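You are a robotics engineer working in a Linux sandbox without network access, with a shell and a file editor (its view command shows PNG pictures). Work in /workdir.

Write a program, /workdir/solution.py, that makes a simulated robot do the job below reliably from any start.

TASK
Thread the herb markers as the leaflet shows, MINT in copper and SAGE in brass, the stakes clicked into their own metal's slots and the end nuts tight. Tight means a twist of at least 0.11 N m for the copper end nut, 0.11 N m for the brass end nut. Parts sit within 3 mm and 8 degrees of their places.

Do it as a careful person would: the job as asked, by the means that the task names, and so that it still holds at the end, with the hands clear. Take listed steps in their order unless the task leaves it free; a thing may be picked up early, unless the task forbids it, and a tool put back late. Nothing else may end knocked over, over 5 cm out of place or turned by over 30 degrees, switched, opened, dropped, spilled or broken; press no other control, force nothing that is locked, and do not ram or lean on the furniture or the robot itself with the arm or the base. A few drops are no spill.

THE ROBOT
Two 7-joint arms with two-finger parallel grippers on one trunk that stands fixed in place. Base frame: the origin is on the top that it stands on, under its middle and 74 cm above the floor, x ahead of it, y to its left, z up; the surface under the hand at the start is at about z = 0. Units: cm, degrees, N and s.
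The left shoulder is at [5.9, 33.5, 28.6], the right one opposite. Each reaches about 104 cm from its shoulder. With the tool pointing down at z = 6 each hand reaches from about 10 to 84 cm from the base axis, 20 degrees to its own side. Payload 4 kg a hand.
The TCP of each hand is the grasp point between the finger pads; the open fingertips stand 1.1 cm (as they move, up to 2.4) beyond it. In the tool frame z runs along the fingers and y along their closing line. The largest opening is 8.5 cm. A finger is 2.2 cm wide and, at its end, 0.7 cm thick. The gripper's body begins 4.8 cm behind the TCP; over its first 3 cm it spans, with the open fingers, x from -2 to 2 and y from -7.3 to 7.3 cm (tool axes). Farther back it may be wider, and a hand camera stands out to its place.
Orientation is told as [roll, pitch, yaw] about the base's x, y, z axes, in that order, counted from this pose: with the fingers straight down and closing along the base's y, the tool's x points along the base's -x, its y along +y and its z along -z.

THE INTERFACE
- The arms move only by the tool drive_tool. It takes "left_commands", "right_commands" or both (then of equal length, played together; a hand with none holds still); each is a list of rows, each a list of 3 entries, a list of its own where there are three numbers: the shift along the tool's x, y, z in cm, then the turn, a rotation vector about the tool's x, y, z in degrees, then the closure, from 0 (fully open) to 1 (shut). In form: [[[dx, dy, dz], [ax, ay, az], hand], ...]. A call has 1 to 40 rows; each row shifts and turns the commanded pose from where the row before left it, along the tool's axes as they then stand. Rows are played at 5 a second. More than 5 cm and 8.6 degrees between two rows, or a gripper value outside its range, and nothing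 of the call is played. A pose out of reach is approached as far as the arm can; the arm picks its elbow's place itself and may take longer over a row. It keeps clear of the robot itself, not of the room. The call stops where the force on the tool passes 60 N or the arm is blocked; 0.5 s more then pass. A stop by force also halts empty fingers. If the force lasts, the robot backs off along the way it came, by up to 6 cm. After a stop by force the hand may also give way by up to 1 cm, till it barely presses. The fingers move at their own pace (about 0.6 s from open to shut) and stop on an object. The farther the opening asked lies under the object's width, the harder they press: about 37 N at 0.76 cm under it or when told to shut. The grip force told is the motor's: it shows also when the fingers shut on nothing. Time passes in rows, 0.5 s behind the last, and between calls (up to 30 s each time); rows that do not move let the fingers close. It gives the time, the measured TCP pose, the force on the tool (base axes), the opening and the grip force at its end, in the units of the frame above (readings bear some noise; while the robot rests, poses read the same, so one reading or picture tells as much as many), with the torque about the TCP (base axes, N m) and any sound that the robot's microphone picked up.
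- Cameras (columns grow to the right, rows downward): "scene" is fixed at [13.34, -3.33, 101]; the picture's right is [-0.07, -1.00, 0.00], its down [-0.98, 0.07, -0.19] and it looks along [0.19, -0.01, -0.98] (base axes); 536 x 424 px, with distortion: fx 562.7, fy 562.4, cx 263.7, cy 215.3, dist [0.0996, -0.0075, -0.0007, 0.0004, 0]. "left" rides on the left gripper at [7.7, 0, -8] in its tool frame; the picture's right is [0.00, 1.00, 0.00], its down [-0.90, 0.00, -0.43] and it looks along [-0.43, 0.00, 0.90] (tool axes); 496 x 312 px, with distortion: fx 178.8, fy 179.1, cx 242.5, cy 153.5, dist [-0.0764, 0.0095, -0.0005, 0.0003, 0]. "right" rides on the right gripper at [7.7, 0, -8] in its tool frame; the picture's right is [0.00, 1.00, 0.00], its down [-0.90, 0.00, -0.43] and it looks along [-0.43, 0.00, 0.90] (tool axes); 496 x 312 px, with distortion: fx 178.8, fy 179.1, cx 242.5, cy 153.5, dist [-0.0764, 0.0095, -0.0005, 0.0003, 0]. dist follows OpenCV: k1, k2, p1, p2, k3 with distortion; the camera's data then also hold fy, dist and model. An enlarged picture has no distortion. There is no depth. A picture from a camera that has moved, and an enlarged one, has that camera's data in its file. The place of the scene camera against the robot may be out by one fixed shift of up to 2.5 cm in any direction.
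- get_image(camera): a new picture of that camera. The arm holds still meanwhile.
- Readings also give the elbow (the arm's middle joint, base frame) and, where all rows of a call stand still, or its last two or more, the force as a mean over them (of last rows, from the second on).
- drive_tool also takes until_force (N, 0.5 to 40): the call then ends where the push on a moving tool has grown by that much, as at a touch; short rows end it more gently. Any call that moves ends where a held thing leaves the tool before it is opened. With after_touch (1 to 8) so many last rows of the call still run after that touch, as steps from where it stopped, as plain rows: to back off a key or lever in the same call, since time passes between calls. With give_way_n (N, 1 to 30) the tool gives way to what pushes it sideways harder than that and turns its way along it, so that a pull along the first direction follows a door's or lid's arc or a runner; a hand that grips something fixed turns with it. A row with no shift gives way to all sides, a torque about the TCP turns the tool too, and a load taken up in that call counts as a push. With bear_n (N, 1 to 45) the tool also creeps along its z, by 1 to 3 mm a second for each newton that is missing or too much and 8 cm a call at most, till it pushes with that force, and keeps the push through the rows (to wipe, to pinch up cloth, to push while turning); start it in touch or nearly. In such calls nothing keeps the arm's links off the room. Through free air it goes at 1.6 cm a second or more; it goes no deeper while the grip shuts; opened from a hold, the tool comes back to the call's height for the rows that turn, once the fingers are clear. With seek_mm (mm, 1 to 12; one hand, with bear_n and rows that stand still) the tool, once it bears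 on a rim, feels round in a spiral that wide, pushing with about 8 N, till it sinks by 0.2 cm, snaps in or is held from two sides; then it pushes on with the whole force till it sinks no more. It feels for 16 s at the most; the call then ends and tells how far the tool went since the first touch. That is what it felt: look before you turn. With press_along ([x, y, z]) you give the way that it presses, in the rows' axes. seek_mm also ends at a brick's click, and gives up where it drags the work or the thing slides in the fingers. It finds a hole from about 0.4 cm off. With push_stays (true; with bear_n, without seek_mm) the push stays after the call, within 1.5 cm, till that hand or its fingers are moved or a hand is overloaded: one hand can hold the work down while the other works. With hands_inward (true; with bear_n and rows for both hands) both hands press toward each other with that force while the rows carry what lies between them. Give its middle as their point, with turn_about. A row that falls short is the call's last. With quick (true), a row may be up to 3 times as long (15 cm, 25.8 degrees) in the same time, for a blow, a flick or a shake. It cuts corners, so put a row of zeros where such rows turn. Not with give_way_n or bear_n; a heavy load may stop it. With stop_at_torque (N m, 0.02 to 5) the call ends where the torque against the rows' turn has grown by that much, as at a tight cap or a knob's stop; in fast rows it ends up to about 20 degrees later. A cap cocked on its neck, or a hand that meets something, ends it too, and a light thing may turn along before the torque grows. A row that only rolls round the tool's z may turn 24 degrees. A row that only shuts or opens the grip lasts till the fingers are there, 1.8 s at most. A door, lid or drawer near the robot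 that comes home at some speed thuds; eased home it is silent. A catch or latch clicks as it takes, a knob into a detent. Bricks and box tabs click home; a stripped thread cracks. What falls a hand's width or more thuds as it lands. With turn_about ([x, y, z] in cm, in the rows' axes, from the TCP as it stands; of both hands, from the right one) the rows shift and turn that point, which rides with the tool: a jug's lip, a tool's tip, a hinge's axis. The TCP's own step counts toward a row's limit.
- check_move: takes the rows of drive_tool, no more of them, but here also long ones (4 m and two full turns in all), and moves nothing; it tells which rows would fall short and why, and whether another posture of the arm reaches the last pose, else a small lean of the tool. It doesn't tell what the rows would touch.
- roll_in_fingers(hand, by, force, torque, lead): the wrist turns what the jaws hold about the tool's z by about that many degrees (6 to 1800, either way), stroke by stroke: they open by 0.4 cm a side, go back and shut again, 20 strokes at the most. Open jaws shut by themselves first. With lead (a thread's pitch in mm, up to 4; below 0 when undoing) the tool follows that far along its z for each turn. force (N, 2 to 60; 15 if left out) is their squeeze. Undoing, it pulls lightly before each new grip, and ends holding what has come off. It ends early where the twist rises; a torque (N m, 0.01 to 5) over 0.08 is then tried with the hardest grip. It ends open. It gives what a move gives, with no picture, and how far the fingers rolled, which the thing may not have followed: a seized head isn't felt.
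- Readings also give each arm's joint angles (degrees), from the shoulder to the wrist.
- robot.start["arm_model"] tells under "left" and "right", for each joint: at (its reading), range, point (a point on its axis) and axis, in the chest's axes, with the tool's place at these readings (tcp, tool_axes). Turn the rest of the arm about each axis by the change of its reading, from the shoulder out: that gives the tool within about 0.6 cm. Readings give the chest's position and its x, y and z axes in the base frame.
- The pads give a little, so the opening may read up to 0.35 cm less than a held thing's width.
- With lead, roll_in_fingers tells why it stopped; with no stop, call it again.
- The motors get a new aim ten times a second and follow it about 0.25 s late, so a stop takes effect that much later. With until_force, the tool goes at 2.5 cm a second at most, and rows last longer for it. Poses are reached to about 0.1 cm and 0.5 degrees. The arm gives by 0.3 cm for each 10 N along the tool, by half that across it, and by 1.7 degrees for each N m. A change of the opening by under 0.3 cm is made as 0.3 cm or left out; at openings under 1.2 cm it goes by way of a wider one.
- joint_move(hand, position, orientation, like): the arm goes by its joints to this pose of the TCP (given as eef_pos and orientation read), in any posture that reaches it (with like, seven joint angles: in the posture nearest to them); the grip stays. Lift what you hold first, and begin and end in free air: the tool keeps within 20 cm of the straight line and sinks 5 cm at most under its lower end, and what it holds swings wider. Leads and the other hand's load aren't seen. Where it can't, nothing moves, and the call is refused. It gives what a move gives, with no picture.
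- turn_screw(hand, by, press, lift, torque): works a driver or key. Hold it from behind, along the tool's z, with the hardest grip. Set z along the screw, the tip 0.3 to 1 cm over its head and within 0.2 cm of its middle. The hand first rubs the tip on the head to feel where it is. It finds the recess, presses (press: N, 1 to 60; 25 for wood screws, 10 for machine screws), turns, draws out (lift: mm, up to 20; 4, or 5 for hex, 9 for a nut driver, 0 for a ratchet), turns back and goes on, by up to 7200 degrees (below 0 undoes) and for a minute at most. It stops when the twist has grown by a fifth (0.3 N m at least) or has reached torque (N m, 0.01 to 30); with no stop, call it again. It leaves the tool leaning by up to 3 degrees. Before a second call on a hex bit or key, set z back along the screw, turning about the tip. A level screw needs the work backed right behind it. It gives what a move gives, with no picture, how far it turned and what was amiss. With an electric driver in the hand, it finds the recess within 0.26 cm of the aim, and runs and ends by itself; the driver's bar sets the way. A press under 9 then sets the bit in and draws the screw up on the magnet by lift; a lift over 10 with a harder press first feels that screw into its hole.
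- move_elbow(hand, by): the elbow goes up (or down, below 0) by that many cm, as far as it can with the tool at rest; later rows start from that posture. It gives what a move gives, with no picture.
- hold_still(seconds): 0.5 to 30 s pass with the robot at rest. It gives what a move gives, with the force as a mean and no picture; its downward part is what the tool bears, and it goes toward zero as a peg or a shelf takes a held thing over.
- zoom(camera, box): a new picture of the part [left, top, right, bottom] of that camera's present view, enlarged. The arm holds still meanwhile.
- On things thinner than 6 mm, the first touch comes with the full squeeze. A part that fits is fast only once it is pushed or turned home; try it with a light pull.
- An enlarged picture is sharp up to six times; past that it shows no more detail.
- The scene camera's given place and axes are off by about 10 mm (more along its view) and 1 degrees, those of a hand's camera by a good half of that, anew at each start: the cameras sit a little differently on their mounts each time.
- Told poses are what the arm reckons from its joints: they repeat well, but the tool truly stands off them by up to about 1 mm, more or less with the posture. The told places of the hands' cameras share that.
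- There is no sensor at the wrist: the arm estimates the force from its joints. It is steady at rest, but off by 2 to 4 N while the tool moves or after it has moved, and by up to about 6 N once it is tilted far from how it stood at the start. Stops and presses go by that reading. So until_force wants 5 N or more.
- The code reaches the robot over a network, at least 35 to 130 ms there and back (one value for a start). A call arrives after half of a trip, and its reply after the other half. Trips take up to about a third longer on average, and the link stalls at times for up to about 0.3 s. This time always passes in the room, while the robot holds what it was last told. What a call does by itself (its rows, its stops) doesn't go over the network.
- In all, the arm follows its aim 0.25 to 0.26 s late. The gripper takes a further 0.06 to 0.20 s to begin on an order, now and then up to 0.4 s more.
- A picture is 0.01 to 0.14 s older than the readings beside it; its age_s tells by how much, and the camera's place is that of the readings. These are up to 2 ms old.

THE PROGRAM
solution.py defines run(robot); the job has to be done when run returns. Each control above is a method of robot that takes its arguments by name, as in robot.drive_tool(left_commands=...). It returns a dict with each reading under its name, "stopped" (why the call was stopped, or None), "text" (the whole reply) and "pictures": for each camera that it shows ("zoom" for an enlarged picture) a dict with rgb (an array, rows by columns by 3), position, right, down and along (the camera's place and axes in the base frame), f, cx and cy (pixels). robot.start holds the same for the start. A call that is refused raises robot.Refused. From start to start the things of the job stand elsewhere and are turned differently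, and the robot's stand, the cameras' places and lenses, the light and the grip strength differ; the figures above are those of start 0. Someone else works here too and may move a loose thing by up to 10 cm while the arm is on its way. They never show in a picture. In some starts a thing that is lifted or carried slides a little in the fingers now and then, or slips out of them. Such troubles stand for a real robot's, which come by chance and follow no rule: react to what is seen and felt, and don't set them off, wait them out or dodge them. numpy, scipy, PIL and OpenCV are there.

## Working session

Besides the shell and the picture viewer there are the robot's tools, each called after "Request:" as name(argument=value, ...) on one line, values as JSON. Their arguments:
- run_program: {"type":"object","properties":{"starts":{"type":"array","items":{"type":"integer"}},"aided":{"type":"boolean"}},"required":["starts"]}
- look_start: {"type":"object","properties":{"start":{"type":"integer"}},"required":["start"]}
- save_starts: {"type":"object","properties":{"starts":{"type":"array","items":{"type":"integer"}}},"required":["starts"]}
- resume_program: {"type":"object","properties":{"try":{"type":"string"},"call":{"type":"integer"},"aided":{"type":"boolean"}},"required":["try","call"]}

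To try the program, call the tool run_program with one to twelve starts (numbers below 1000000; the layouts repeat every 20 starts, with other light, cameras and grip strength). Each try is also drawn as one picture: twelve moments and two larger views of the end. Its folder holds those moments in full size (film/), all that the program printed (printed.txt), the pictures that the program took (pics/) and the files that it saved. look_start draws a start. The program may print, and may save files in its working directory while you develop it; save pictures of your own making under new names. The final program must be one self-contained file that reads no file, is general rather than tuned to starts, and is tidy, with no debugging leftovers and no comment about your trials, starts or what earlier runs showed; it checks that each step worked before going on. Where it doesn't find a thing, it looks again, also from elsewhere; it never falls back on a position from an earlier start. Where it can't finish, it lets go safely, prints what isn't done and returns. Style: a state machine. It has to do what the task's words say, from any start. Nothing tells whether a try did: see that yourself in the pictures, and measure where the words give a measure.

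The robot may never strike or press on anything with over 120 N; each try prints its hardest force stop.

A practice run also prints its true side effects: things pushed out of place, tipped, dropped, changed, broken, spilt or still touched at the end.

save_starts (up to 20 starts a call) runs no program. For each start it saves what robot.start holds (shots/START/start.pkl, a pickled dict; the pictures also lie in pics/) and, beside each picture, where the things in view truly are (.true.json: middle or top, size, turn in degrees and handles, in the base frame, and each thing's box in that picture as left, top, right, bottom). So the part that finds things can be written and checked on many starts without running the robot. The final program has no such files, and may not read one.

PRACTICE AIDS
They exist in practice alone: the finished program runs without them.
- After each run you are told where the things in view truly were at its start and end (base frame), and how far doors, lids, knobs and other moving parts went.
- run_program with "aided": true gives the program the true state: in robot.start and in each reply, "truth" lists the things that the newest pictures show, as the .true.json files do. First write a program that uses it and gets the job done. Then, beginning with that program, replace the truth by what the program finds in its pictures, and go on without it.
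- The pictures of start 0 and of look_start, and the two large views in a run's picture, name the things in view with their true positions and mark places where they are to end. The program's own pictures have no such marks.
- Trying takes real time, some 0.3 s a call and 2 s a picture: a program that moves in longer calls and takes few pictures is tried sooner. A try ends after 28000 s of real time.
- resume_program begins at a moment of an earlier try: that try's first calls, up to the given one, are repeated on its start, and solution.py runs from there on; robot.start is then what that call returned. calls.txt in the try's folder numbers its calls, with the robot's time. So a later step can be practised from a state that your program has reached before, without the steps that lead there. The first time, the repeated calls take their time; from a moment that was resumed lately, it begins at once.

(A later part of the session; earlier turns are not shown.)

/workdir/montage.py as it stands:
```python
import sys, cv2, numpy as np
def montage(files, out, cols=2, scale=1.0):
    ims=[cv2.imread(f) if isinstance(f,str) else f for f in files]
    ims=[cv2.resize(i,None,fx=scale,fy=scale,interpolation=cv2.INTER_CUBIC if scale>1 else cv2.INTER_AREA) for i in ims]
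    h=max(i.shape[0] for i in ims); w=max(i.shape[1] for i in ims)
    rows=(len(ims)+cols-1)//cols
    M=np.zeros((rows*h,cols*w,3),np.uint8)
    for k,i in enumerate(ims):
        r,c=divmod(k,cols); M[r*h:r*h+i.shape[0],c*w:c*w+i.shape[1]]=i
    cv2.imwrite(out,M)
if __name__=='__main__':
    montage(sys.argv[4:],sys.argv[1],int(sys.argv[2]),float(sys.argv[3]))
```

```bash
cd /workdir; cat dev/f_rig.py; cat dev/b_arm.py
```

```text
# ---------------------------------------------------------------- moving and looking

class Setback(Exception):
    """A step did not work; it may be tried again."""


class Refusal(Setback):
    """The robot would not carry out a call."""


class OutOfReach(Setback):
    """An arm has no pose for what it is to do."""


SWIVELS = np.arange(-50.0, 81.0, 10.0)
NO_LOAD = np.zeros((0, 4))


class Rig:
    """The robot with its last readings, the poses it was told to hold and the things around it."""

    def __init__(self, robot):
        self.robot, self.state = robot, robot.start
        chest = pose(np.array(self.state["chest axes"]).T, self.state["chest position"])
        self.arms = {h: Arm(self.state["arm_model"][h], chest) for h in HANDS}
        self.eyes = {h: Eye(inverse(self.tool(h)) @ camera_pose(self.state["pictures"][h])) for h in HANDS}
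        self.aims = {h: self.tool(h) for h in HANDS}
        self.closures = dict.fromkeys(HANDS, 0.0)
        self.loads = dict.fromkeys(HANDS, NO_LOAD)
        self.met = {h: [] for h in HANDS}
        self.trails = {h: collections.deque(maxlen=12) for h in HANDS}
        self.things, self.screens, self.sounds = {}, [], ""
        self.lenses = {h: self.view(h, self.state["pictures"][h]) for h in HANDS}

    def call(self, name, **arguments):
        try:
            self.state = {**self.state, **getattr(self.robot, name)(**arguments)}
        except self.robot.Refused as refusal:
            raise Refusal(f"{name} was refused: {refusal}") from refusal
        self.sounds += "".join(line for line in self.state["text"].splitlines() if line.startswith("heard"))
        return self.state

    def check_for_drop(self):
        if "left the tool" in str(self.state["stopped"]):
            raise Setback("it has slipped out of the fingers")

    def tool(self, hand):
        turned = Rotation.from_euler("xyz", self.state[f"{hand}_orientation"], degrees=True)
        return pose(turned.as_matrix() @ DOWN, self.state[f"{hand}_eef_pos"])

    def joints(self, hand):
        return np.array(self.state[f"{hand}_joint angles"], float)

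    def gap(self, hand):
        return float(self.state[f"{hand}_finger_gap"])

    def force(self, hand):
        return np.array(self.state[f"{hand}_wrist_force"], float)

    # --- what is in the way

    def robot_blocks(self, hand, with_load=False):
        """The trunk, both arms' feet and the other arm."""
        other = OTHER[hand]
        arm, tool = self.arms[other], self.tool(other)
        elbow, wrist, _ = (a[0] for a in arm.forward(self.joints(other)))
        feet = [Block.capsule(a.shoulder * (1, 1, 0), a.shoulder, 5.5) for a in self.arms.values()]
        limbs = [Block.capsule(arm.shoulder, elbow, 6), Block.capsule(elbow, wrist, 6)]
        load = [Block(pose(place=ball[:3]), (0, 0, 0), ball[3]) for ball in self.loads[other]]
        return TRUNK + feet + limbs + [block.moved(tool) for block in hand_blocks(self.gap(other)) + load * with_load]

    def blocks(self, but=()):
        return [block for name, blocks in self.things.items() if name not in but for block in blocks]

    def hand_room(self, hand, tools, gap=None, but=(), load=None):
        """The least clearance of the hand and its load at each of the tool poses."""
        balls = hand_balls(self.gap(hand) if gap is None else gap)
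        balls = place_balls(tools, np.vstack([balls, self.loads[hand] if load is None else load]))
        return np.minimum(clearance(balls, self.blocks(but)), clearance(balls, self.robot_blocks(hand, True)) - 0.3)

    def arm_room(self, hand, joints):
        return clearance(arm_balls(self.arms[hand], joints), self.blocks() + self.robot_blocks(hand))

    def line_room(self, hand, start, goal):
        """The least clearance of the hand on a straight move without a turn."""
        return self.hand_room(hand, np.linspace(start, goal, 9)).min()

    def posture(self, hand, tools):
        """The best joint angles for the first of the poses that serve for all of them, and their cost."""
        arm = self.arms[hand]
        options = np.stack([arm.postures(tool, SWIVELS) for tool in tools])
        slack = arm.slack(options).min(axis=0)
        room = self.arm_room(hand, options.reshape(-1, 7)).reshape(len(tools), -1).min(axis=0)
        jumps = np.abs(options - options[0]).max(axis=(0, 2))
        lift, twist = options[..., 1].min(axis=0), options[..., 5].min(axis=0)
        fit = (slack >= (10, 6, 10, 2.5, 10, 5, 10)).all(axis=1) & (room > 1) & (jumps < 100) & (twist > 12)
        fit &= carry(tools[0], -arm.links[2] * Z)[0] > -3
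        cost = (np.maximum(1 - slack / (30, 20, 30, 10, 30, 20, 40), 0) ** 2).sum(axis=1) * 3
        cost += ((SWIVELS - 25) / 50) ** 2 + np.maximum(1 - room / 6, 0)
        cost += np.maximum(1 - lift / 15, 0) + np.maximum(1 - twist / 35, 0)
        cost += np.abs(options[0] - self.joints(hand)).max(axis=1) / 300
        cost += sum(3 * (np.abs(options - joints)[..., :6].max(axis=2).min(axis=0) < 20) for joints in self.met[hand])
        best = int(np.argmin(np.where(fit, cost, np.inf)))
        return (options[0, best], float(cost[best])) if fit[best] else (None, np.inf)

    def reaches(self, hand, tools):
        return self.posture(hand, tools)[0] is not None

    # --- moves

    def settle(self, hand, aim):
        """Notes the commanded pose: the aim, unless the move was stopped or has ended elsewhere."""
        tool = self.tool(hand)
        near = np.linalg.norm(tool[:3, 3] - aim[:3, 3]) < 0.4 and turn_between(tool, aim) < 2
        self.aims[hand] = aim if near and not self.state["stopped"] else tool

    def corrected(self, hand, goal):
        """The aim that brings the tool to a goal close by, if it stays as far off its aim as it is now."""
        return self.aims[hand] @ inverse(self.tool(hand)) @ goal

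    def drive(self, hand, rows, **options):
        self.call("drive_tool", **{f"{hand}_commands": rows}, **options)

    def rest_rows(self, hand, count):
        return [[[0.0] * 3, [0.0] * 3, self.closures[hand]]] * count

    def glide(self, hand, goal, step=2.5, **options):
        """A straight move; tells whether it got there."""
        start = self.aims[hand]
        shift = goal[:3, 3] - start[:3, 3]
        twist = Rotation.from_matrix(start[:3, :3].T @ goal[:3, :3]).as_rotvec()
        count = int(np.clip(np.ceil(max(np.linalg.norm(shift) / step, np.degrees(np.linalg.norm(twist)) / 6)), 1, 40))
        axes = start[:3, :3] @ Rotation.from_rotvec(np.outer(np.arange(count) / count, twist)).as_matrix()
        self.drive(hand, [[(shift @ a / count).tolist(), np.degrees(twist / count).tolist(), self.closures[hand]]
                          for a in axes], **options)
        self.settle(hand, goal)
        tool = self.tool(hand)
        return not self.state["stopped"] and np.linalg.norm(tool[:3, 3] - goal[:3, 3]) < 0.4

    def go(self, hand, goal, step=2.5):
        """A straight move through free air; if the arm meets something, it goes back and shuns that posture."""
        start = self.aims[hand]
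        if not self.glide(hand, goal, step) and (self.state["stopped"] or not self.glide(hand, goal, step)):
            self.check_for_drop()
            reason = self.state["stopped"] or "out of reach"
            self.met[hand].append(self.joints(hand))
            self.glide(hand, start, step)
            raise Setback(f"the {hand} hand did not get to its goal: {reason}")

    def grip(self, hand, gap):
        self.closures[hand] = float(np.clip(1 - gap / OPEN, 0, 1))
        self.drive(hand, self.rest_rows(hand, 1))
        return self.gap(hand)

    def room(self, hand, joints):
        """The least clearance of the arm, its hand and its load, and the TCP's place, for rows of joint angles."""
        tools = self.arms[hand].forward(joints)[2]
        return np.minimum(self.hand_room(hand, tools), self.arm_room(hand, joints)), tools[:, :3, 3]

    def path_is_free(self, hand, start, end, margin):
        """Whether the joints can turn evenly from one posture to another; near a tight end less room will do."""
        room, places = self.room(hand, np.linspace(start, end, 8 + int(np.abs(end - start).max() / 2)))
        ramps = [room[k] - 0.3 + np.linalg.norm(places - places[k], axis=1) * margin / 8 for k in (0, -1)]
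        return bool((room >= np.minimum(np.minimum(*ramps), margin)).all())

    def waypoints(self, hand, start, end):
        """Free postures for a way: above its ends, high on the arm's own side, strewn round these, or lately passed."""
        arm = self.arms[hand]
        tools = [shifted(frame, Z * max(height - frame[2, 3], 3))
                 for height in (14, 22, 30, 38) for frame in arm.forward(np.linspace(start, end, 3))[2]]
        tools += [pose(downward(yaw), (32, 17 * arm.side, 34)) for yaw in (0, 90, -90, 180)]
        stops = [stop for stop, _ in (self.posture(hand, [tool]) for tool in tools) if stop is not None]
        seeds = np.array([start, end] * 3 + stops)
        strewn = np.random.default_rng(0).normal(seeds, np.linspace(6, 30, 12)[:, None, None])
        stops = np.vstack([*stops, *strewn, *self.trails[hand]])
        room, places = self.room(hand, stops)
        handy = (arm.slack(stops).min(axis=1) > 2.5) & (stops[:, 1::2].min(axis=1) > 6)
        return stops[handy & (room > 2.8) & (np.abs(places - (30, 0, 25)) < (25, 48, 25)).all(axis=1)]

    def route(self, hand, start, end):
        """The postures to pass through between two others. A leg is only tested once the shortest way needs it."""
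        if self.path_is_free(hand, start, end, 2.5):
            return []
        stops = np.vstack([start, self.waypoints(hand, start, end), end])
        last = len(stops) - 1
        for margin in (2.5, 1.2):
            lengths, free = np.abs(stops[:, None] - stops).max(axis=-1) + 25, set()
            for _ in range(400):
                before, way = dijkstra(lengths, indices=0, return_predecessors=True)[1], [last]
                while way[0] > 0:
                    way.insert(0, before[way[0]])
                if way[0] < 0:
                    break
                untested = set(zip(way, way[1:])) - free
                if not untested:
                    return stops[way[1:-1]]
                leg = min(untested, key=lambda leg: (leg[0] != 0, leg[1] != last))
                if self.path_is_free(hand, stops[leg[0]], stops[leg[1]], margin):
                    free.add(leg)
                else:
                    lengths[leg] = lengths[leg[::-1]] = np.inf
        self.met[hand].append(end)
        raise OutOfReach(f"there is no free way for the {hand} arm")

    def joint_move(self, hand, goal, posture):
        """Gives the reason if the move was stopped."""
        angles = Rotation.from_matrix(goal[:3, :3] @ DOWN).as_euler("xyz", degrees=True)
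        self.call("joint_move", hand=hand, position=goal[:3, 3].tolist(), orientation=angles.tolist(),
                  like=posture.tolist())
        self.settle(hand, goal)
        return self.state["stopped"]

    def turn_joints(self, hand, start, end, goal=None):
        """Turns the joints evenly, in stages so short that the robot has no cause to choose another way."""
        tools = self.arms[hand].forward(np.linspace(start, end, 21))[2]
        goal, places = tools[-1] if goal is None else goal, tools[:, :3, 3]
        stray = np.linalg.norm(places - np.linspace(places[0], places[-1], 21), axis=1).max()
        if stray < 14 and min(places[0, 2], places[-1, 2]) - places[:, 2].min() < 3.5:
            try:
                reason = self.joint_move(hand, goal, end)
            except Refusal:
                if np.abs(end - start).max() < 15:
                    raise
            else:
                if not reason:
                    return
                self.check_for_drop()
                self.met[hand] += [self.joints(hand), end]
                self.joint_move(hand, tools[0], start)
                raise Setback(f"the {hand} arm did not get to its goal: {reason}")
        self.turn_joints(hand, start, (start + end) / 2)
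        self.turn_joints(hand, (start + end) / 2, end, goal)

    def travel(self, hand, goal, posture=None):
        """Takes the tool to a pose, round whatever is in the way."""
        posture = self.posture(hand, [goal])[0] if posture is None else posture
        if posture is None:
            raise OutOfReach(f"the {hand} arm cannot reach its goal")
        stops = self.route(hand, self.joints(hand), posture)
        self.trails[hand].extend([self.joints(hand), *stops])
        for stop in stops:
            self.turn_joints(hand, self.joints(hand), stop)
        self.turn_joints(hand, self.joints(hand), posture, goal)

    def park(self, hand):
        """Takes a hand to its own side, out of the other's way."""
        place = (40, 40 * self.arms[hand].side, 32)
        if np.linalg.norm(self.tool(hand)[:3, 3] - place) > 3:
            goals = [pose(downward(yaw), place) for yaw in range(0, 360, 30)]
            self.travel(hand, min(goals, key=lambda goal: self.posture(hand, [goal])[1]))

    def choose(self, hand, options):
        """Of options (a cost, tool poses, notes), the cheapest within reach: its poses, a posture and its notes."""
        best = (np.inf, None)
        for cost, tools, *notes in sorted(options, key=lambda option: option[0]):
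            if cost >= best[0]:
                break
            posture, strain = self.posture(hand, tools)
            best = min(best, (cost + strain, tools, posture, *notes), key=lambda row: row[0])
        if best[1] is None:
            raise OutOfReach(f"the {hand} arm finds no pose for its next move")
        return best[1:]

    # --- pictures

    def view(self, hand, picture):
        tool = self.tool(hand)
        fingers = [screen.moved(tool) for screen in hand_screens(self.gap(hand))]
        return View(picture, self.eyes[hand], tool, fingers + self.robot_blocks(hand) + self.screens)

    def look_round(self, hand):
        return self.view(hand, self.call("get_image", camera=hand)["pictures"][hand])

    def look(self, hand, points, spare=0.0):
        """An enlarged picture that takes in the points with so many cm to spare."""
        lens, points = self.lenses[hand], np.atleast_2d(points)
        local = carry(inverse(self.tool(hand) @ lens.eye.mount @ lens.eye.error), points)
        at = np.clip(lens.pixels(local), 0, lens.size)
        extent = np.ptp(at, axis=0) + 2 * spare * lens.focal[0] / max(np.linalg.norm(local, axis=1).min(), 1.0)
        size = lens.size * np.clip((extent / lens.size).max(), 1 / 6, 1)
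        corner = np.clip((at.min(axis=0) + at.max(axis=0) - size) / 2, 0, lens.size - size)
        box = [int(round(v)) for v in (*corner, *(corner + size))]
        return self.view(hand, self.call("zoom", camera=hand, box=box)["pictures"]["zoom"])

    @staticmethod
    def viewpoint(target, distance, yaw, lean=0.0, aside=0.0):
        """The tool pose from which the camera sees a target clear of the fingers."""
        rotation = downward(yaw, lean)
        return pose(rotation, np.asarray(target) - rotation @ (CAMERA + distance * unit((-0.2, 0, 1)) + aside * Y))

    def take_vantage(self, hand, target, distance, lean=0.0, asides=(0,), shunned=()):
        """Goes where the camera sees a target, unlike the shunned poses; gives the poses that are so far aside."""
        self.park(OTHER[hand])
        options, around = [], target + 1.2 * grid((-1, 1), (-1, 1), (0, 0.7))
        screens = self.screens + self.robot_blocks(hand)
        for yaw, more, farther in itertools.product(range(0, 360, 45), (0, 15, -15, 30, -30), (0, 6)):
            tools = [self.viewpoint(target, distance + farther, yaw, lean + more, aside) for aside in asides]
            if self.line_room(hand, tools[0], tools[-1]) > 2:
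                hidden = np.mean([np.any([screen.hides(carry(tool, CAMERA), around) for screen in screens], axis=0)
                                  for tool in tools])
                repeats = sum(turn_between(tools[0], tool) < 60 for tool in shunned)
                options.append((abs(more) / 30 + farther / 4 + 6 * hidden + 2 * repeats, tools))
        tools, posture = self.choose(hand, options)
        self.travel(hand, tools[0], posture)
        return tools


# ---------------------------------------------------------------- the arms' kinematics

class Arm:
    """An arm as a chain of turns about z, y, z, y, z, y, z from its stretched-up posture."""

    def __init__(self, model, chest):
        points, axes = carry(chest, model["point"]), unit(model["axis"]) @ chest[:3, :3].T
        points = np.vstack([points, carry(chest, model["tcp"])])
        for i, reading in enumerate(model["at"]):
            undo = turn(axes[i], -reading)
            points[i + 1:] = (points[i + 1:] - points[i]) @ undo.T + points[i]
            axes[i + 1:] = axes[i + 1:] @ undo.T
        self.signs = np.sign(axes.sum(axis=1))
        self.limits = np.array(model["range"], float)
        self.shoulder = np.array([points[0, 0], points[0, 1], points[1, 2]])
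        self.links = np.diff(points[[1, 3, 5, 7], 2])
        self.offsets = np.diff(points[[0, 2, 4], 1])
        self.side = np.sign(self.shoulder[1])

    def forward(self, joints):
        """Elbows, wrists and tool poses for rows of joint angles."""
        a = np.atleast_2d(joints) * self.signs
        base = turn(Z, a[:, 0])
        upper = base @ turn(Y, a[:, 1]) @ turn(Z, a[:, 2])
        lower = upper @ turn(Y, a[:, 3])
        hand = lower @ turn(Z, a[:, 4]) @ turn(Y, a[:, 5]) @ turn(Z, a[:, 6] + 180)
        elbows = self.shoulder + self.offsets[0] * base[:, :, 1] + self.links[0] * upper[:, :, 2]
        wrists = elbows + self.offsets[1] * upper[:, :, 1] + self.links[1] * lower[:, :, 2]
        tools = np.tile(np.eye(4), (len(a), 1, 1))
        tools[:, :3, :3], tools[:, :3, 3] = hand, wrists + self.links[2] * hand[:, :, 2]
        return elbows, wrists, tools

    def postures(self, tool, swivels):
        """Joint angles for a tool pose, one row for each outward swivel of the elbow."""
        first, second, last = self.links
        swivels = -self.side * np.radians(swivels)[:, None]
        wrist = reach = np.tile(tool[:3, 3] - last * tool[:3, 2] - self.shoulder, (len(swivels), 1))
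        for _ in range(2):
            far, line = np.linalg.norm(reach, axis=1, keepdims=True), unit(reach)
            along = np.clip((far ** 2 + first ** 2 - second ** 2) / (2 * far * first), -1, 1)
            up = unit(Z - line * line[:, 2:])
            out = np.cos(swivels) * up + np.sin(swivels) * np.cross(line, up)
            upper_z, hinge = along * line + np.sqrt(1 - along ** 2) * out, np.cross(out, line)
            reach = wrist - self.offsets[0] * unit(np.cross(Z, upper_z)) - self.offsets[1] * hinge
        bend = np.degrees(np.arccos(np.clip((far ** 2 - first ** 2 - second ** 2) / (2 * first * second), -1, 1)))
        upper = np.stack([np.cross(hinge, upper_z), hinge, upper_z], axis=-1)
        hand = (upper @ turn(Y, bend[:, 0])).transpose(0, 2, 1) @ tool[:3, :3] @ turn(Z, 180)
        return np.hstack([self.zyz(upper), bend, self.zyz(hand)]) * self.signs

    @staticmethod
    def zyz(m):
        return np.degrees(np.stack([np.arctan2(m[:, 1, 2], m[:, 0, 2]), np.arccos(np.clip(m[:, 2, 2], -1, 1)),
                                    np.arctan2(m[:, 2, 1], -m[:, 2, 0])], axis=-1))

    def slack(self, joints):
        """How many degrees each joint has to spare."""
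        return np.minimum(joints - self.limits[:, 0], self.limits[:, 1] - joints)

    def wrist_room(self, joints):
        """How many degrees the wrist can still roll about the tool's z."""
        return self.limits[6, 1] - joints[6] * self.signs[6]
```

```bash
cd /workdir; cat runs/032*/printed.txt | head -40; cat runs/033*/printed.txt | head -60
```

```text
{'name': 'threading jig', 'centre': [28.4, -12.1, 3.7], 'size': [17.6, 9.0, 7.4], 'yaw': 7.0, 'tilt': 0, 'foot_top_z': [0.0, 7.4]}
start [23.93, -12.5, 19.96] [0.1, -0.2, -180.0] gap 3.4 F [0.0, 2.5, 2.0] None None
    {'threading ': ([28.4, -12.1, 3.7], 7.0), 'teal lette': ([23.9, -12.6, 10.7], -82.0), 'pink lette': ([23.9, -12.6, 12.5], -172.0), 'yellow let': ([24.0, -12.5, 14.3], 99.0), 'red letter': ([23.9, -12.5, 16.1], 9.0), 'copper mar': ([23.9, -12.6, 9.5], 7.0), 'copper end': ([23.9, -12.6, 18.3], -93.0)}
roll [23.62, -12.25, 19.41] [-0.1, -0.6, -120.1] gap 2.56 F [1.6, 0.7, 1.4] 480.0 None
    {'threading ': ([28.1, -12.1, 3.7], 3.0), 'teal lette': ([23.5, -12.3, 10.7], -107.0), 'pink lette': ([23.6, -12.3, 12.5], 159.0), 'yellow let': ([23.6, -12.3, 14.3], 65.0), 'red letter': ([23.5, -12.3, 16.1], -25.0), 'copper mar': ([23.6, -12.3, 9.5], 3.0), 'copper end': ([23.6, -12.3, 18.2], 172.0)}
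roll [23.6, -12.19, 19.76] [0.6, -0.3, 119.8] gap 2.48 F [1.5, 1.6, 1.0] 480.0 None
    {'threading ': ([28.1, -12.1, 3.7], 3.0), 'teal lette': ([23.5, -12.3, 10.7], -107.0), 'pink lette': ([23.6, -12.3, 12.5], 159.0), 'yellow let': ([23.6, -12.3, 14.3], 65.0), 'red letter': ([23.5, -12.3, 16.1], -25.0), 'copper mar': ([23.6, -12.3, 9.5], 3.0), 'copper end': ([23.6, -12.3, 18.1], 52.0)}
roll [23.59, -12.25, 19.8] [0.3, -1.1, 179.4] gap 2.48 F [1.3, 0.5, 1.6] 480.0 None
    {'threading ': ([28.1, -12.1, 3.7], 3.0), 'teal lette': ([23.5, -12.3, 10.7], -107.0), 'pink lette': ([23.6, -12.3, 12.5], 159.0), 'yellow let': ([23.6, -12.3, 14.3], 65.0), 'red letter': ([23.5, -12.3, 16.1], -25.0), 'copper mar': ([23.6, -12.3, 9.5], 3.0), 'copper end': ([23.6, -12.3, 18.0], -68.0)}
roll [23.68, -12.25, 19.85] [-0.9, -1.2, -120.4] gap 2.48 F [2.4, 1.3, 0.5] 480.0 None
    {'threading ': ([28.1, -12.1, 3.7], 3.0), 'teal lette': ([23.5, -12.3, 10.7], -108.0), 'pink lette': ([23.6, -12.3, 12.5], 158.0), 'yellow let': ([23.6, -12.3, 14.3], 64.0), 'red letter': ([23.5, -12.3, 16.1], -27.0), 'copper mar': ([23.6, -12.3, 9.5], 3.0), 'copper end': ([23.6, -12.3, 17.9], 173.0)}
roll [23.66, -12.27, 19.97] [-0.5, -1.2, -128.2] gap 2.48 F [1.8, -0.2, -1.0] 2.0 the twist at the wrist rose to the torque asked for
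    {'threading ': ([28.1, -12.1, 3.7], 3.0), 'teal lette': ([23.5, -12.3, 10.7], -108.0), 'pink lette': ([23.6, -12.3, 12.5], 158.0), 'yellow let': ([23.6, -12.3, 14.3], 63.0), 'red letter': ([23.5, -12.3, 16.1], -27.0), 'copper mar': ([23.6, -12.3, 9.5], 3.0), 'copper end': ([23.6, -12.3, 17.9], 164.0)}
end [23.66, -12.27, 19.97] [-0.5, -1.2, -128.2] gap 3.4 F [1.9, -0.2, -1.0] None None
    {'threading ': ([28.1, -12.1, 3.7], 3.0), 'teal lette': ([23.5, -12.3, 10.7], -108.0), 'pink lette': ([23.6, -12.3, 12.5], 158.0), 'yellow let': ([23.6, -12.3, 14.3], 63.0), 'red letter': ([23.5, -12.3, 16.1], -27.0), 'copper mar': ([23.6, -12.3, 9.5], 3.0), 'copper end': ([23.6, -12.3, 17.9], 164.0)}
start 933.4 [23.93, -12.5, 19.96] [0.1, -0.2, -180.0] gap 3.4 F [0.0, 2.5, 2.0] J [-17.6, 21.2, -82.4, 123.3, 25.2, 56.6, -78.8] None None None [('thr', [28.4, -12.1, 3.7], 7.0), ('red', [23.9, -12.5, 16.1], 9.0), ('cop', [23.9, -12.6, 18.3], -93.0)]
roll 941.1 [23.94, -12.57, 19.95] [0.1, 0.0, 79.9] gap 2.56 F [1.0, 2.1, 0.7] J [13.2, 5.8, -37.6, 124.1, 4.4, 51.4, -153.5] 100.0 2 None [('thr', [28.4, -12.1, 3.7], 7.0), ('red', [23.9, -12.5, 16.1], 9.0), ('cop', [23.9, -12.6, 18.3], 167.0)]
roll 961.3 [23.94, -12.57, 19.91] [0.4, -0.1, 99.8] gap 2.56 F [1.8, 2.2, 1.3] J [15.4, 5.7, -34.9, 124.1, 3.7, 51.4, -132.7] 100.0 2 None [('thr', [28.4, -12.1, 3.7], 7.0), ('red', [23.9, -12.5, 16.1], 9.0), ('cop', [23.9, -12.6, 18.3], 65.0)]
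roll 981.8 [23.94, -12.58, 19.84] [0.3, -0.2, 119.6] gap 2.59 F [1.8, 2.9, 0.5] J [17.2, 5.6, -33.2, 124.2, 3.5, 51.3, -112.8] 100.0 2 None [('thr', [28.4, -12.1, 3.7], 7.0), ('red', [23.9, -12.6, 16.1], 9.0), ('cop', [23.9, -12.6, 18.2], -36.0)]
roll 995.4 [23.94, -12.62, 19.79] [0.2, -0.1, 79.8] gap 2.45 F [1.7, 0.6, 0.9] J [22.4, 5.1, -27.4, 124.6, 2.7, 51.0, -151.6] 100.0 2 None [('thr', [28.4, -12.1, 3.7], 7.0), ('red', [23.9, -12.6, 16.1], 9.0), ('cop', [23.9, -12.6, 18.2], -136.0)]
roll 1015.8 [23.93, -12.58, 19.72] [-0.2, -0.3, 99.8] gap 2.59 F [-0.2, 1.4, 1.2] J [23.1, 4.9, -26.8, 124.9, 2.7, 50.4, -131.7] 100.0 2 None [('thr', [28.4, -12.1, 3.7], 7.0), ('red', [23.9, -12.5, 16.1], 9.0), ('cop', [23.9, -12.6, 18.2], 124.0)]
roll 1035.9 [23.92, -12.59, 19.63] [-0.4, -0.5, 119.8] gap 2.48 F [2.2, 1.9, 0.5] J [23.1, 4.8, -26.4, 125.2, 2.3, 50.0, -111.1] 100.0 2 None [('thr', [28.4, -12.1, 3.7], 7.0), ('red', [23.9, -12.5, 16.1], 9.0), ('cop', [23.9, -12.6, 18.2], 24.0)]
time_s: 1035.9
left_eef_pos: [40.02, 40.01, 31.97]
left_orientation: [0.2, 0.2, 59.8]
left_wrist_force: [0.4, -1.3, -2.4]
left_mean force: [0.4, -1.25, -2.39]
left_wrist_torque: [0.35, 0.0, -0.08]
left_finger_gap: 3.04
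left_grip_force: 0.1
left_joint angles: [-65.4, 15.2, -67.2, 96.4, 14.2, 78.2, 116.1]
left_elbow: [9.5, 42.89, 69.31]
right_eef_pos: [23.92, -12.59, 19.63]
right_orientation: [-0.4, -0.5, 119.8]
right_wrist_force: [2.2, 1.9, 0.5]
right_mean force: [2.27, 1.88, 0.46]
right_wrist_torque: [-0.2, 0.37, -0.01]
right_finger_gap: 2.48
right_grip_force: 0.1
right_joint angles: [23.1, 4.8, -26.4, 125.2, 2.3, 50.0, -111.1]
right_elbow: [9.2, -32.28, 70.51]
chest position: [0.01, -0.02, 28.56]
chest axes: [[1.0, 0.0, 0.0], [0.0, 1.0, 0.0], [0.0, 0.0, 1.0]]
fingers rolled: 100.0
strokes: 2
```

```bash
cd /workdir; ls runs/031_start19; grep -n "roll_in" runs/031_start19/calls.txt | cut -c1-300; sed -n 500,512p runs/031_start19/calls.txt | cut -c1-400; ls runs | tr '\n' ' '
```

```text
calls.txt
film
film.png
pics
printed.txt
solution.py
510:510 978.2 s roll_in_fingers
512:512 1013.2 s roll_in_fingers
514:514 1057.2 s roll_in_fingers
516:516 1101.2 s roll_in_fingers
518:518 1113.1 s roll_in_fingers
573:573 1243.8 s roll_in_fingers
575:575 1278.8 s roll_in_fingers
577:577 1322.6 s roll_in_fingers
579:579 1364.2 s roll_in_fingers
500 923.6 s drive_tool
501 924.7 s drive_tool
502 924.8 s zoom
503 924.9 s zoom
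504 926.0 s drive_tool
505 929.0 s joint_move
506 930.9 s joint_move
507 930.9 s zoom
508 933.3 s drive_tool
509 934.1 s drive_tool
510 978.2 s roll_in_fingers
511 979.5 s drive_tool
512 1013.2 s roll_in_fingers
002_start0 003_start3 004_start3 005_start3 006_start3 007_start0 007_start1 007_start2 007_start4 007_start5 007_start6 007_start7 007_start8 007_start9 008_start0 008_start3 009_start0 009_start3 010_start0 010_start3 011_start3 012_start3 013_start3 014_start3 015_start3 016_start3 017_start0 017_start3 017_start4 018_start3 019_start0 019_start3 019_start4 019_start6 020_start0 020_start1 020_start2 020_start3 020_start5 020_start6 020_start7 020_start8 020_start9 021_start0 021_start20 021_start21 021_start22 021_start24 021_start25 021_start26 021_start29 021_start8 022_start0 022_start21 022_start22 022_start24 022_start25 022_start26 022_start43 022_start47 022_start49 023_start60 023_start61 023_start62 023_start63 023_start64 023_start65 023_start66 023_start67 023_start68 024_start60 024_start61 024_start62 024_start63 024_start64 024_start65 024_start67 024_start68 024_start69 025_start62 026_start64 027_start66 028_start80 028_start81 028_start82 028_start83 028_start84 028_start85 028_start87 028_start88 029_start100 029_start101 029_start102 029_start103 029_start104 029_start105 029_start106 029_start107 029_start109 030_start10 030_start11 030_start12 030_start13 030_start14 031_start15 031_start16 031_start17 031_start18 031_start19 032_start19 033_start19 
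```

```bash
cd /workdir; cat dev/x_log.py; cat lib.py | head -60
```

```text
# ======== dev harness
import pickle, time, traceback, zlib, base64
np.set_printoptions(precision=2,suppress=True,linewidth=200)
class D:
    n=0; log=[]; truth={}; state=''; job=None; out=None; marks={}; fixed={}; last=[]
def say(*a):
    print(*a,file=D.out); D.out.flush()
def delta(F,F2): d=inverse(F)@F2; return np.r_[d[:3,3],np.degrees(Rotation.from_matrix(d[:3,:3]).as_rotvec())]
def near_truth(p):
    ts=[t for t in D.last if 'centre' in t and 'board' not in t['name'] and 'stake' not in t['name']]
    if not ts: return ''
    t=min(ts,key=lambda t:np.linalg.norm(np.array(t['centre'])-p)); return f"[truth {t['name']} err {p-np.array(t['centre'])} yaw {t.get('yaw')}]"
def flush():
    for l in D.log: pickle.dump(l,D.stream)
    D.log.clear(); D.stream.flush()
_call=Rig.call
def call(self,name,**k):
    D.n+=1; c0=time.process_time()
    try: r=_call(self,name,**k)
    except Setback as e: say(f'  #{D.n} {name} REFUSED {e} {k}'); D.n-=1; raise
    h=k.get('hand') or k.get('camera') or ('left' if 'left_commands' in k else 'right')
    if name in('zoom','get_image'):
        D.last=r.get('truth') or []
        pic=dict(r['pictures']['zoom' if name=='zoom' else h]); pic['rgb']=np.asarray(pic['rgb'],np.uint8)
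        flush(); D.log.append(dict(tag=f'{D.n}_{D.state}',n=D.n,hand=h,pic=pic,tool=self.tool(h),gap=self.gap(h),joints=self.joints(h),eye=self.eyes[h].error,mount=self.eyes[h].mount,truth=r.get('truth')))
        say(f'  #{D.n} {name} {h}')
    else:
        extra=[l for l in r['text'].split('\n') if l and not l.startswith(('left_','right_','chest','time_s','left joints','right joints','truth'))]
        o={a:(np.round(b,2).tolist() if not isinstance(b,str) else b) for a,b in k.items() if a not in('left_commands','right_commands','hand','position','orientation','like')}
        T=self.tool(h); say(f"  #{D.n} t={r['time_s']:.0f} {name} {h} {o or ''} -> {T[:3,3]} z{T[:3,2]} yaw {heading(-T[:3,0]):.0f} gap {self.gap(h)} F{self.force(h)}",' | '.join(extra)[:300])
    return r
Rig.call=call
def snapshot(j,state):
    r,b=j.rig,j.bench
    if b.jig is None or j.uncalibrated: return
    D.fixed.update(model=r.state['arm_model'],cloth=b.cloths[0].outside.astype(np.float16),leaflet=b.leaflet[0].frame,mounts={h:r.eyes[h].mount for h in HANDS})
    sp=[dict(place=s.place,tint=s.tint,faintness=s.faintness,kind=s.kind and s.kind.name,frame=s.frame,looks=list(s.looks),grasps=list(s.grasps)) for s in b.spots+([j.spot] if j.spot else [])]
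    if D.n not in D.marks or state not in('RECOVER','WITHDRAW'): D.marks[D.n]=pickle.dumps(dict(state=state,readings={k:v for k,v in r.state.items() if k not in('pictures','text','truth','arm_model')},eyes={h:r.eyes[h].error for h in HANDS},met=r.met,aims=r.aims,closures=r.closures,loads=r.loads,jig=b.jig,boards=b.boards,stakes=b.stakes,
        stacks={m:[k.name for k in ks] for m,ks in b.stacks.items()},spots=sp,spot=(b.spots.index(j.spot) if j.spot in b.spots else -1) if j.spot else None,steps=len(j.steps),
        hold=j.hold and vars(j.hold),job={k:v for k,v in vars(j).items() if isinstance(v,(int,float,str,np.ndarray,dict,type(None))) and k not in('hold','spot')},failed=j.failed.name))
def restore(j,m,fixed):
    r,b=j.rig,j.bench; K={k.name:k for k in KINDS}
    for h in HANDS: r.eyes[h].error=m['eyes'][h]; r.eyes[h].mount=fixed['mounts'][h]
    r.met=m.get('met',r.met); r.aims,r.closures,r.loads,b.jig,b.boards,b.stakes=[m[k] for k in('aims','closures','loads','jig','boards','stakes')]
    b.stacks={a:[K[n] for n in ks] for a,ks in m['stacks'].items()}
    b.leaflet=[Block(fixed['leaflet'],(10,21,15.3),.5)]; b.back_wall=[Block.between((carry(fixed['leaflet'],(-10,0,-15.3))[0]+18,-150,0),(150,150,150))]; H=Heaps.__new__(Heaps); H.corner=HIGH+12; H.outside=fixed['cloth'].astype(float); b.cloths=[H]
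    sp=[]
    for d in m['spots']:
        s=Spot(d['place'],d['tint']); s.kind=K.get(d['kind']); s.faintness=d.get('faintness',0); s.frame,s.looks,s.grasps=d['frame'],d['looks'],d['grasps']; sp.append(s)
    b.spots=sp[:-1] if m['spot'] is not None else sp; j.spot=None if m['spot'] is None else sp[m['spot']]
    j.steps=j.steps[len(j.steps)-m['steps']:]; j.uncalibrated=[]; vars(j).update(m['job']); j.failed=State[m['failed']]
    if m['hold']: j.hold=Hold.__new__(Hold); vars(j.hold).update(m['hold'])
    b.publish()
def wrap_state(name):
    f=getattr(Job,name)
    def g(self):
        D.state=name; D.job=self; snapshot(self,name.upper()); c=time.process_time()
        say(f"== {name.upper()} after #{D.n} t={self.rig.state['time_s']:.0f} :",self.describe(self.step) if self.steps else '')
        try: return f(self)
        except Setback as e: say('  SETBACK',e); raise
        finally:
            if time.process_time()-c>3: say(f'  cpu {time.process_time()-c:.1f}')
    setattr(Job,name,g)
for s_ in State:
    if s_ is not State.END: wrap_state(s_.name.lower())
def spy(name,tell,owner=None):
    f=getattr(owner,name) if owner else globals()[name]
    def g(*a,**k):
        r=f(*a,**k)
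        try: say('   ',name+':',tell(r,*a,**k))
        except Exception as e: say('   ',name,'spy failed',repr(e))
        return r
    setattr(owner,name,g) if owner else globals().__setitem__(name,g)
_fit=fit
def fit(*a,**k):
    r=_fit(*a,**k); D.share=r[1]; return r
_best_fit=best_fit
def best_fit(*a,**k):
    r=_best_fit(*a,**k); D.share=r[1]; return r
def drawn(shape,F):
    if D.log and F is not None: D.log[-1].setdefault('drawn',[]).append((next(n for n in('JIG','STAKE','GLASS','NUT','CUBE') if globals()[n] is shape),F))
    return ''
def tf(F): return f'{F[:3,3]} z{F[:3,2]} head {heading(F[:3,0]):.1f}'
spy('settle_eye',lambda r,views,jig:'None' if r is None else f'{tf(r)} eye {delta(np.eye(4),views[0].eye.error)}')
spy('recognise',lambda r,v,p,t,fl:f'{p} floors {fl} -> '+('None '+near_truth(p) if r is None else f'{r[0].name} {tf(r[1])} level {r[2]} {near_truth(r[1][:3,3])}'+drawn(r[0].shape,r[1])))
spy('follow',lambda r,k,F,v,*a:f'share {D.share:.2f} '+('None' if r is None else f'moved {r[:3,3]-F[:3,3]} {wrap(heading(r[:3,0])-heading(F[:3,0])):.1f} {near_truth(r[:3,3])}'+drawn(k.shape,r)))
spy('in_fingers',lambda r,k,F,v,*a:'None' if r is None else f'agree {agreement(k.shape,r,v):.2f} held {(inverse(v.tool)@r)[:3,3]} z{(inverse(v.tool)@r)[:3,2]} change {v.tool[:3,:3].T@(r-F)[:3,3]} {turn_between(r,F):.1f} {near_truth(r[:3,3])}'+drawn(k.shape,r))
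for n_ in('offered_stake','hanging_stake'): spy(n_,lambda r,F,v,*a:f'share {D.share:.2f} '+('None' if r is None else f'change {delta(F,r)} foot moved {carry(r,-BLADE*Z)-carry(F,-BLADE*Z)}'+drawn(STAKE,r)))
spy('locate_stake',lambda r,m,g,v:'None' if r is None else f'{tf(r)} moved {r[:3,3]-g[:3,3]}'+drawn(STAKE,r))
spy('on_axis',lambda r,k,F,v,*a:f'share {D.share:.2f} '+('None' if r is None else f'letter {k and k.letter and round(letter_match(k.letter,r,v),2)} off {delta(F,r)} {near_truth(r[:3,3])}'+drawn(k.shape if k else STAKE,r)))
spy('plan_grasp',lambda r,rig,h,s:f'{h} '+('None' if r is None else f'cost {r.cost:.1f} tool z{r.tool[:3,2]} y{r.tool[:3,1]} opening {r.opening:.1f} held {r.held[:3,3]} z{r.held[:3,2]}'))
spy('track_jig',lambda r,b,v:f'moved {r} share {D.share:.2f} {tf(b.jig)}'+drawn(JIG,b.jig),Bench)
spy('take_in',lambda r,b,v,m,h:f'stakes { {k:f[:3,3] for k,f in b.stakes.items()} } spots '+' '.join(f"({s.place[0]:.0f},{s.place[1]:.0f} {(s.kind or min(KINDS,key=lambda k:k.unlike(s.tint))).name[:2]}{'!' if s.kind else ''})" for s in b.spots),Bench)
spy('find_fixtures',lambda r,b,*a:f'jig {tf(b.jig)} boards {[tf(f) for f in b.boards.values()]} leaflet {b.leaflet[0].frame[:3,3]}',Bench)
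_go=Rig.go; _feel=Job.feel_to
def foot(j,tag):
    if D.state in('insert','thread') and j.hold:
        F=inverse(j.bench.seat(j.step.metal))@j.held_pose(); k=j.step.kind
        say('    foot',tag,carry(F,(-k.half*np.sign(F[2,2]) if k else -BLADE)*Z),'off aim',(j.rig.tool(j.hand)-j.rig.aims[j.hand])[:3,3],round(turn_between(j.rig.tool(j.hand),j.rig.aims[j.hand]),2))
def go(self,*a,**k): _go(self,*a,**k); foot(D.job,'go')
def feel(self,*a,**k): r=_feel(self,*a,**k); foot(self,'feel'); return r
Rig.go=go; Job.feel_to=feel
RESUME=None
def run(robot):
    D.out=open('trace.txt','w'); D.stream=open('stream.pkl','wb')
    try:
        if RESUME:
            n,m,fixed=pickle.loads(zlib.decompress(base64.b64decode(RESUME))); m=pickle.loads(m); D.n=n+2
            pics={h:robot.get_image(camera=h) for h in HANDS}
            robot.start={'arm_model':fixed['model'],**robot.start,**pics['right'],'pictures':{h:pics[h]['pictures'][h] for h in HANDS}}
            job=Job(robot); restore(job,m,fixed); job.run(State[m['state']])
        else: Job(robot).run()
    except Exception: traceback.print_exc(file=D.out); raise
    finally:
        flush(); say('peak MB',__import__('resource').getrusage(0).ru_maxrss//1000,'cpu',round(time.process_time())); D.out.close(); pickle.dump(dict(log=D.log,marks=D.marks,fixed=D.fixed,truth={}),open('log.pkl','wb'))
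# offline helpers (dev only)
import glob, pickle, os
for f in sorted(glob.glob('/workdir/dev/[a-w]_*.py')): exec(compile(open(f).read(),f,'exec'))
from montage import montage
np.set_printoptions(precision=2,suppress=True,linewidth=170)
def bgr(a): return np.ascontiguousarray(np.clip(a,0,255).astype(np.uint8)[...,::-1])
def ortho(v,x0,x1,y0,y1,z=0,res=.25):
    xs=np.arange(x1,x0,-res); ys=np.arange(y1,y0,-res); P=grid(xs,ys,[z]).reshape(len(xs),len(ys),3)
    im=bgr(v.colours(P,v.rgb)); at=v.project(P); loc=carry(inverse(v.frame),P)
    im[~((at>=0)&(at<v.size)).all(-1)|(loc[...,2]<.35*np.linalg.norm(loc,axis=-1))]=0
    for x in range(int(np.ceil(x0/10))*10,int(x1),10): cv2.line(im,(0,int((x1-x)/res)),(8,int((x1-x)/res)),(0,0,255)); cv2.putText(im,str(x),(8,int((x1-x)/res)+3),0,.35,(0,0,255))
    for y in range(int(np.ceil(y0/10))*10,int(y1),10): cv2.line(im,(int((y1-y)/res),im.shape[0]-1),(int((y1-y)/res),im.shape[0]-30),(0,0,255)); cv2.putText(im,str(y),(int((y1-y)/res)+1,im.shape[0]-3),0,.35,(0,0,255))
    return im
def load(path):
    d=pickle.load(open(path,'rb')); eyes={h:Eye(next((inverse(l['tool'])@camera_pose(l['pic']) for l in d['log'] if l['hand']==h),np.eye(4))) for h in HANDS}; d['eyes']=eyes; d['views']={}
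    for l in d['log']:
        v=View(l['pic'],eyes[l['hand']],l['tool'],[s.moved(l['tool']) for s in hand_screens(l['gap'])]); v.hand=l['hand']; v.tag=l['tag']; v.gap=l['gap']
        d['views'].setdefault(l['tag'],[]).append(v)
    return d
def overlay(v,shape,frame,col=(0,255,0),im=None,k=1):
    if im is None: im=cv2.resize(bgr(v.rgb),None,fx=k,fy=k,interpolation=cv2.INTER_CUBIC)
    _,at,n=shape.drawn(frame,v)
    for p in at: cv2.circle(im,tuple(np.round(((p+.5)*k-.5)*16).astype(int)),14,col,-1,cv2.LINE_AA,4)
    return im
def crop(v,im,P,half,k=1,out=200):
    c=(v.project(np.array(P))+.5)*k-.5; h=half*v.scale(P)*k; s=out/(2*h)
    return cv2.warpAffine(im,np.array([[s,0,out/2-c[0]*s],[0,s,out/2-c[1]*s]]),(out,out),flags=cv2.INTER_AREA)
def dims(make,p0,items,iters=3,reach=.06,names=None):
    """items: (frame, views, freedom, eye). alternates pose fits with a joint linear step on the dimensions."""
    p=np.array(p0,float)
    for it in range(iters):
        S=make(p); H=np.eye(len(p))*10; g=np.zeros(len(p)); q=[]
        for item in items:
            fr,views,free,eye=item
            fr,a=fit(S,fr,views,free,(reach,reach*.7),eye=eye); item[0]=fr; q.append(a); Js=[];rs=[];ws=[]
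            for v in views:
                px=max(reach*v.scale(fr[:3,3]),2); pts,n,t,c,off=edges_near(S,fr,v,px)
                if len(pts)<5: continue
                f=lambda P,F=fr:(v.project(carry(F,P))*n).sum(1); base=f(pts); cols=[]; e=carry(inverse(fr),v.place); P0=S.outline(e)[0]
                idx=[np.argmin(np.linalg.norm(P0-x,axis=1)) for x in pts]
                for k in range(len(p)):
                    P1=make(p+1e-5*np.eye(len(p))[k]).outline(e)[0]
                    cols.append((f(P1[idx])-base)/1e-5 if len(P1)==len(P0) else base*0)
                cols+=[(f(pts,fr@nudge(1e-5*e6))-base)/1e-5 for e6 in np.eye(6)]
                if eye:
                    e0=eye.error
                    for e6 in np.eye(6): eye.error=e0@nudge(1e-5*e6); cols.append((f(pts)-base)/1e-5)
                    eye.error=e0
                Js.append(np.column_stack(cols)); rs.append(off); ws.append(c/(1+(off/(px/2))**2)**2)
            J=np.vstack(Js); r=np.concatenate(rs); w=np.concatenate(ws); A=(J.T*w)@J; b=(J.T*w)@r; n_=len(p)
            sp=np.array(list(free)+([.8,.8,.8,1,1,1] if eye else []))*np.resize([1,1,1]+[np.pi/180]*3,J.shape[1]-n_)
            Bi=np.linalg.inv(A[n_:,n_:]+np.diag(sp**-2.)); H+=A[:n_,:n_]-A[:n_,n_:]@Bi@A[n_:,:n_]; g+=b[:n_]-A[:n_,n_:]@Bi@b[n_:]
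        p=p+np.linalg.solve(H,g); print(np.array2string(p,precision=3),'agree',np.round(np.mean(q),2),np.round(np.min(q),2))
    return p
def loadall(ss=(0,1,3,4,5,6,7,8,9)):
    E=pickle.load(open('/workdir/data/eyes.pkl','rb')); D={}
    for s in ss:
        D[s]=load(f'/workdir/data/{s}.pkl')
        for h in HANDS: D[s]['eyes'][h].error=E[s][h]
    return D
```

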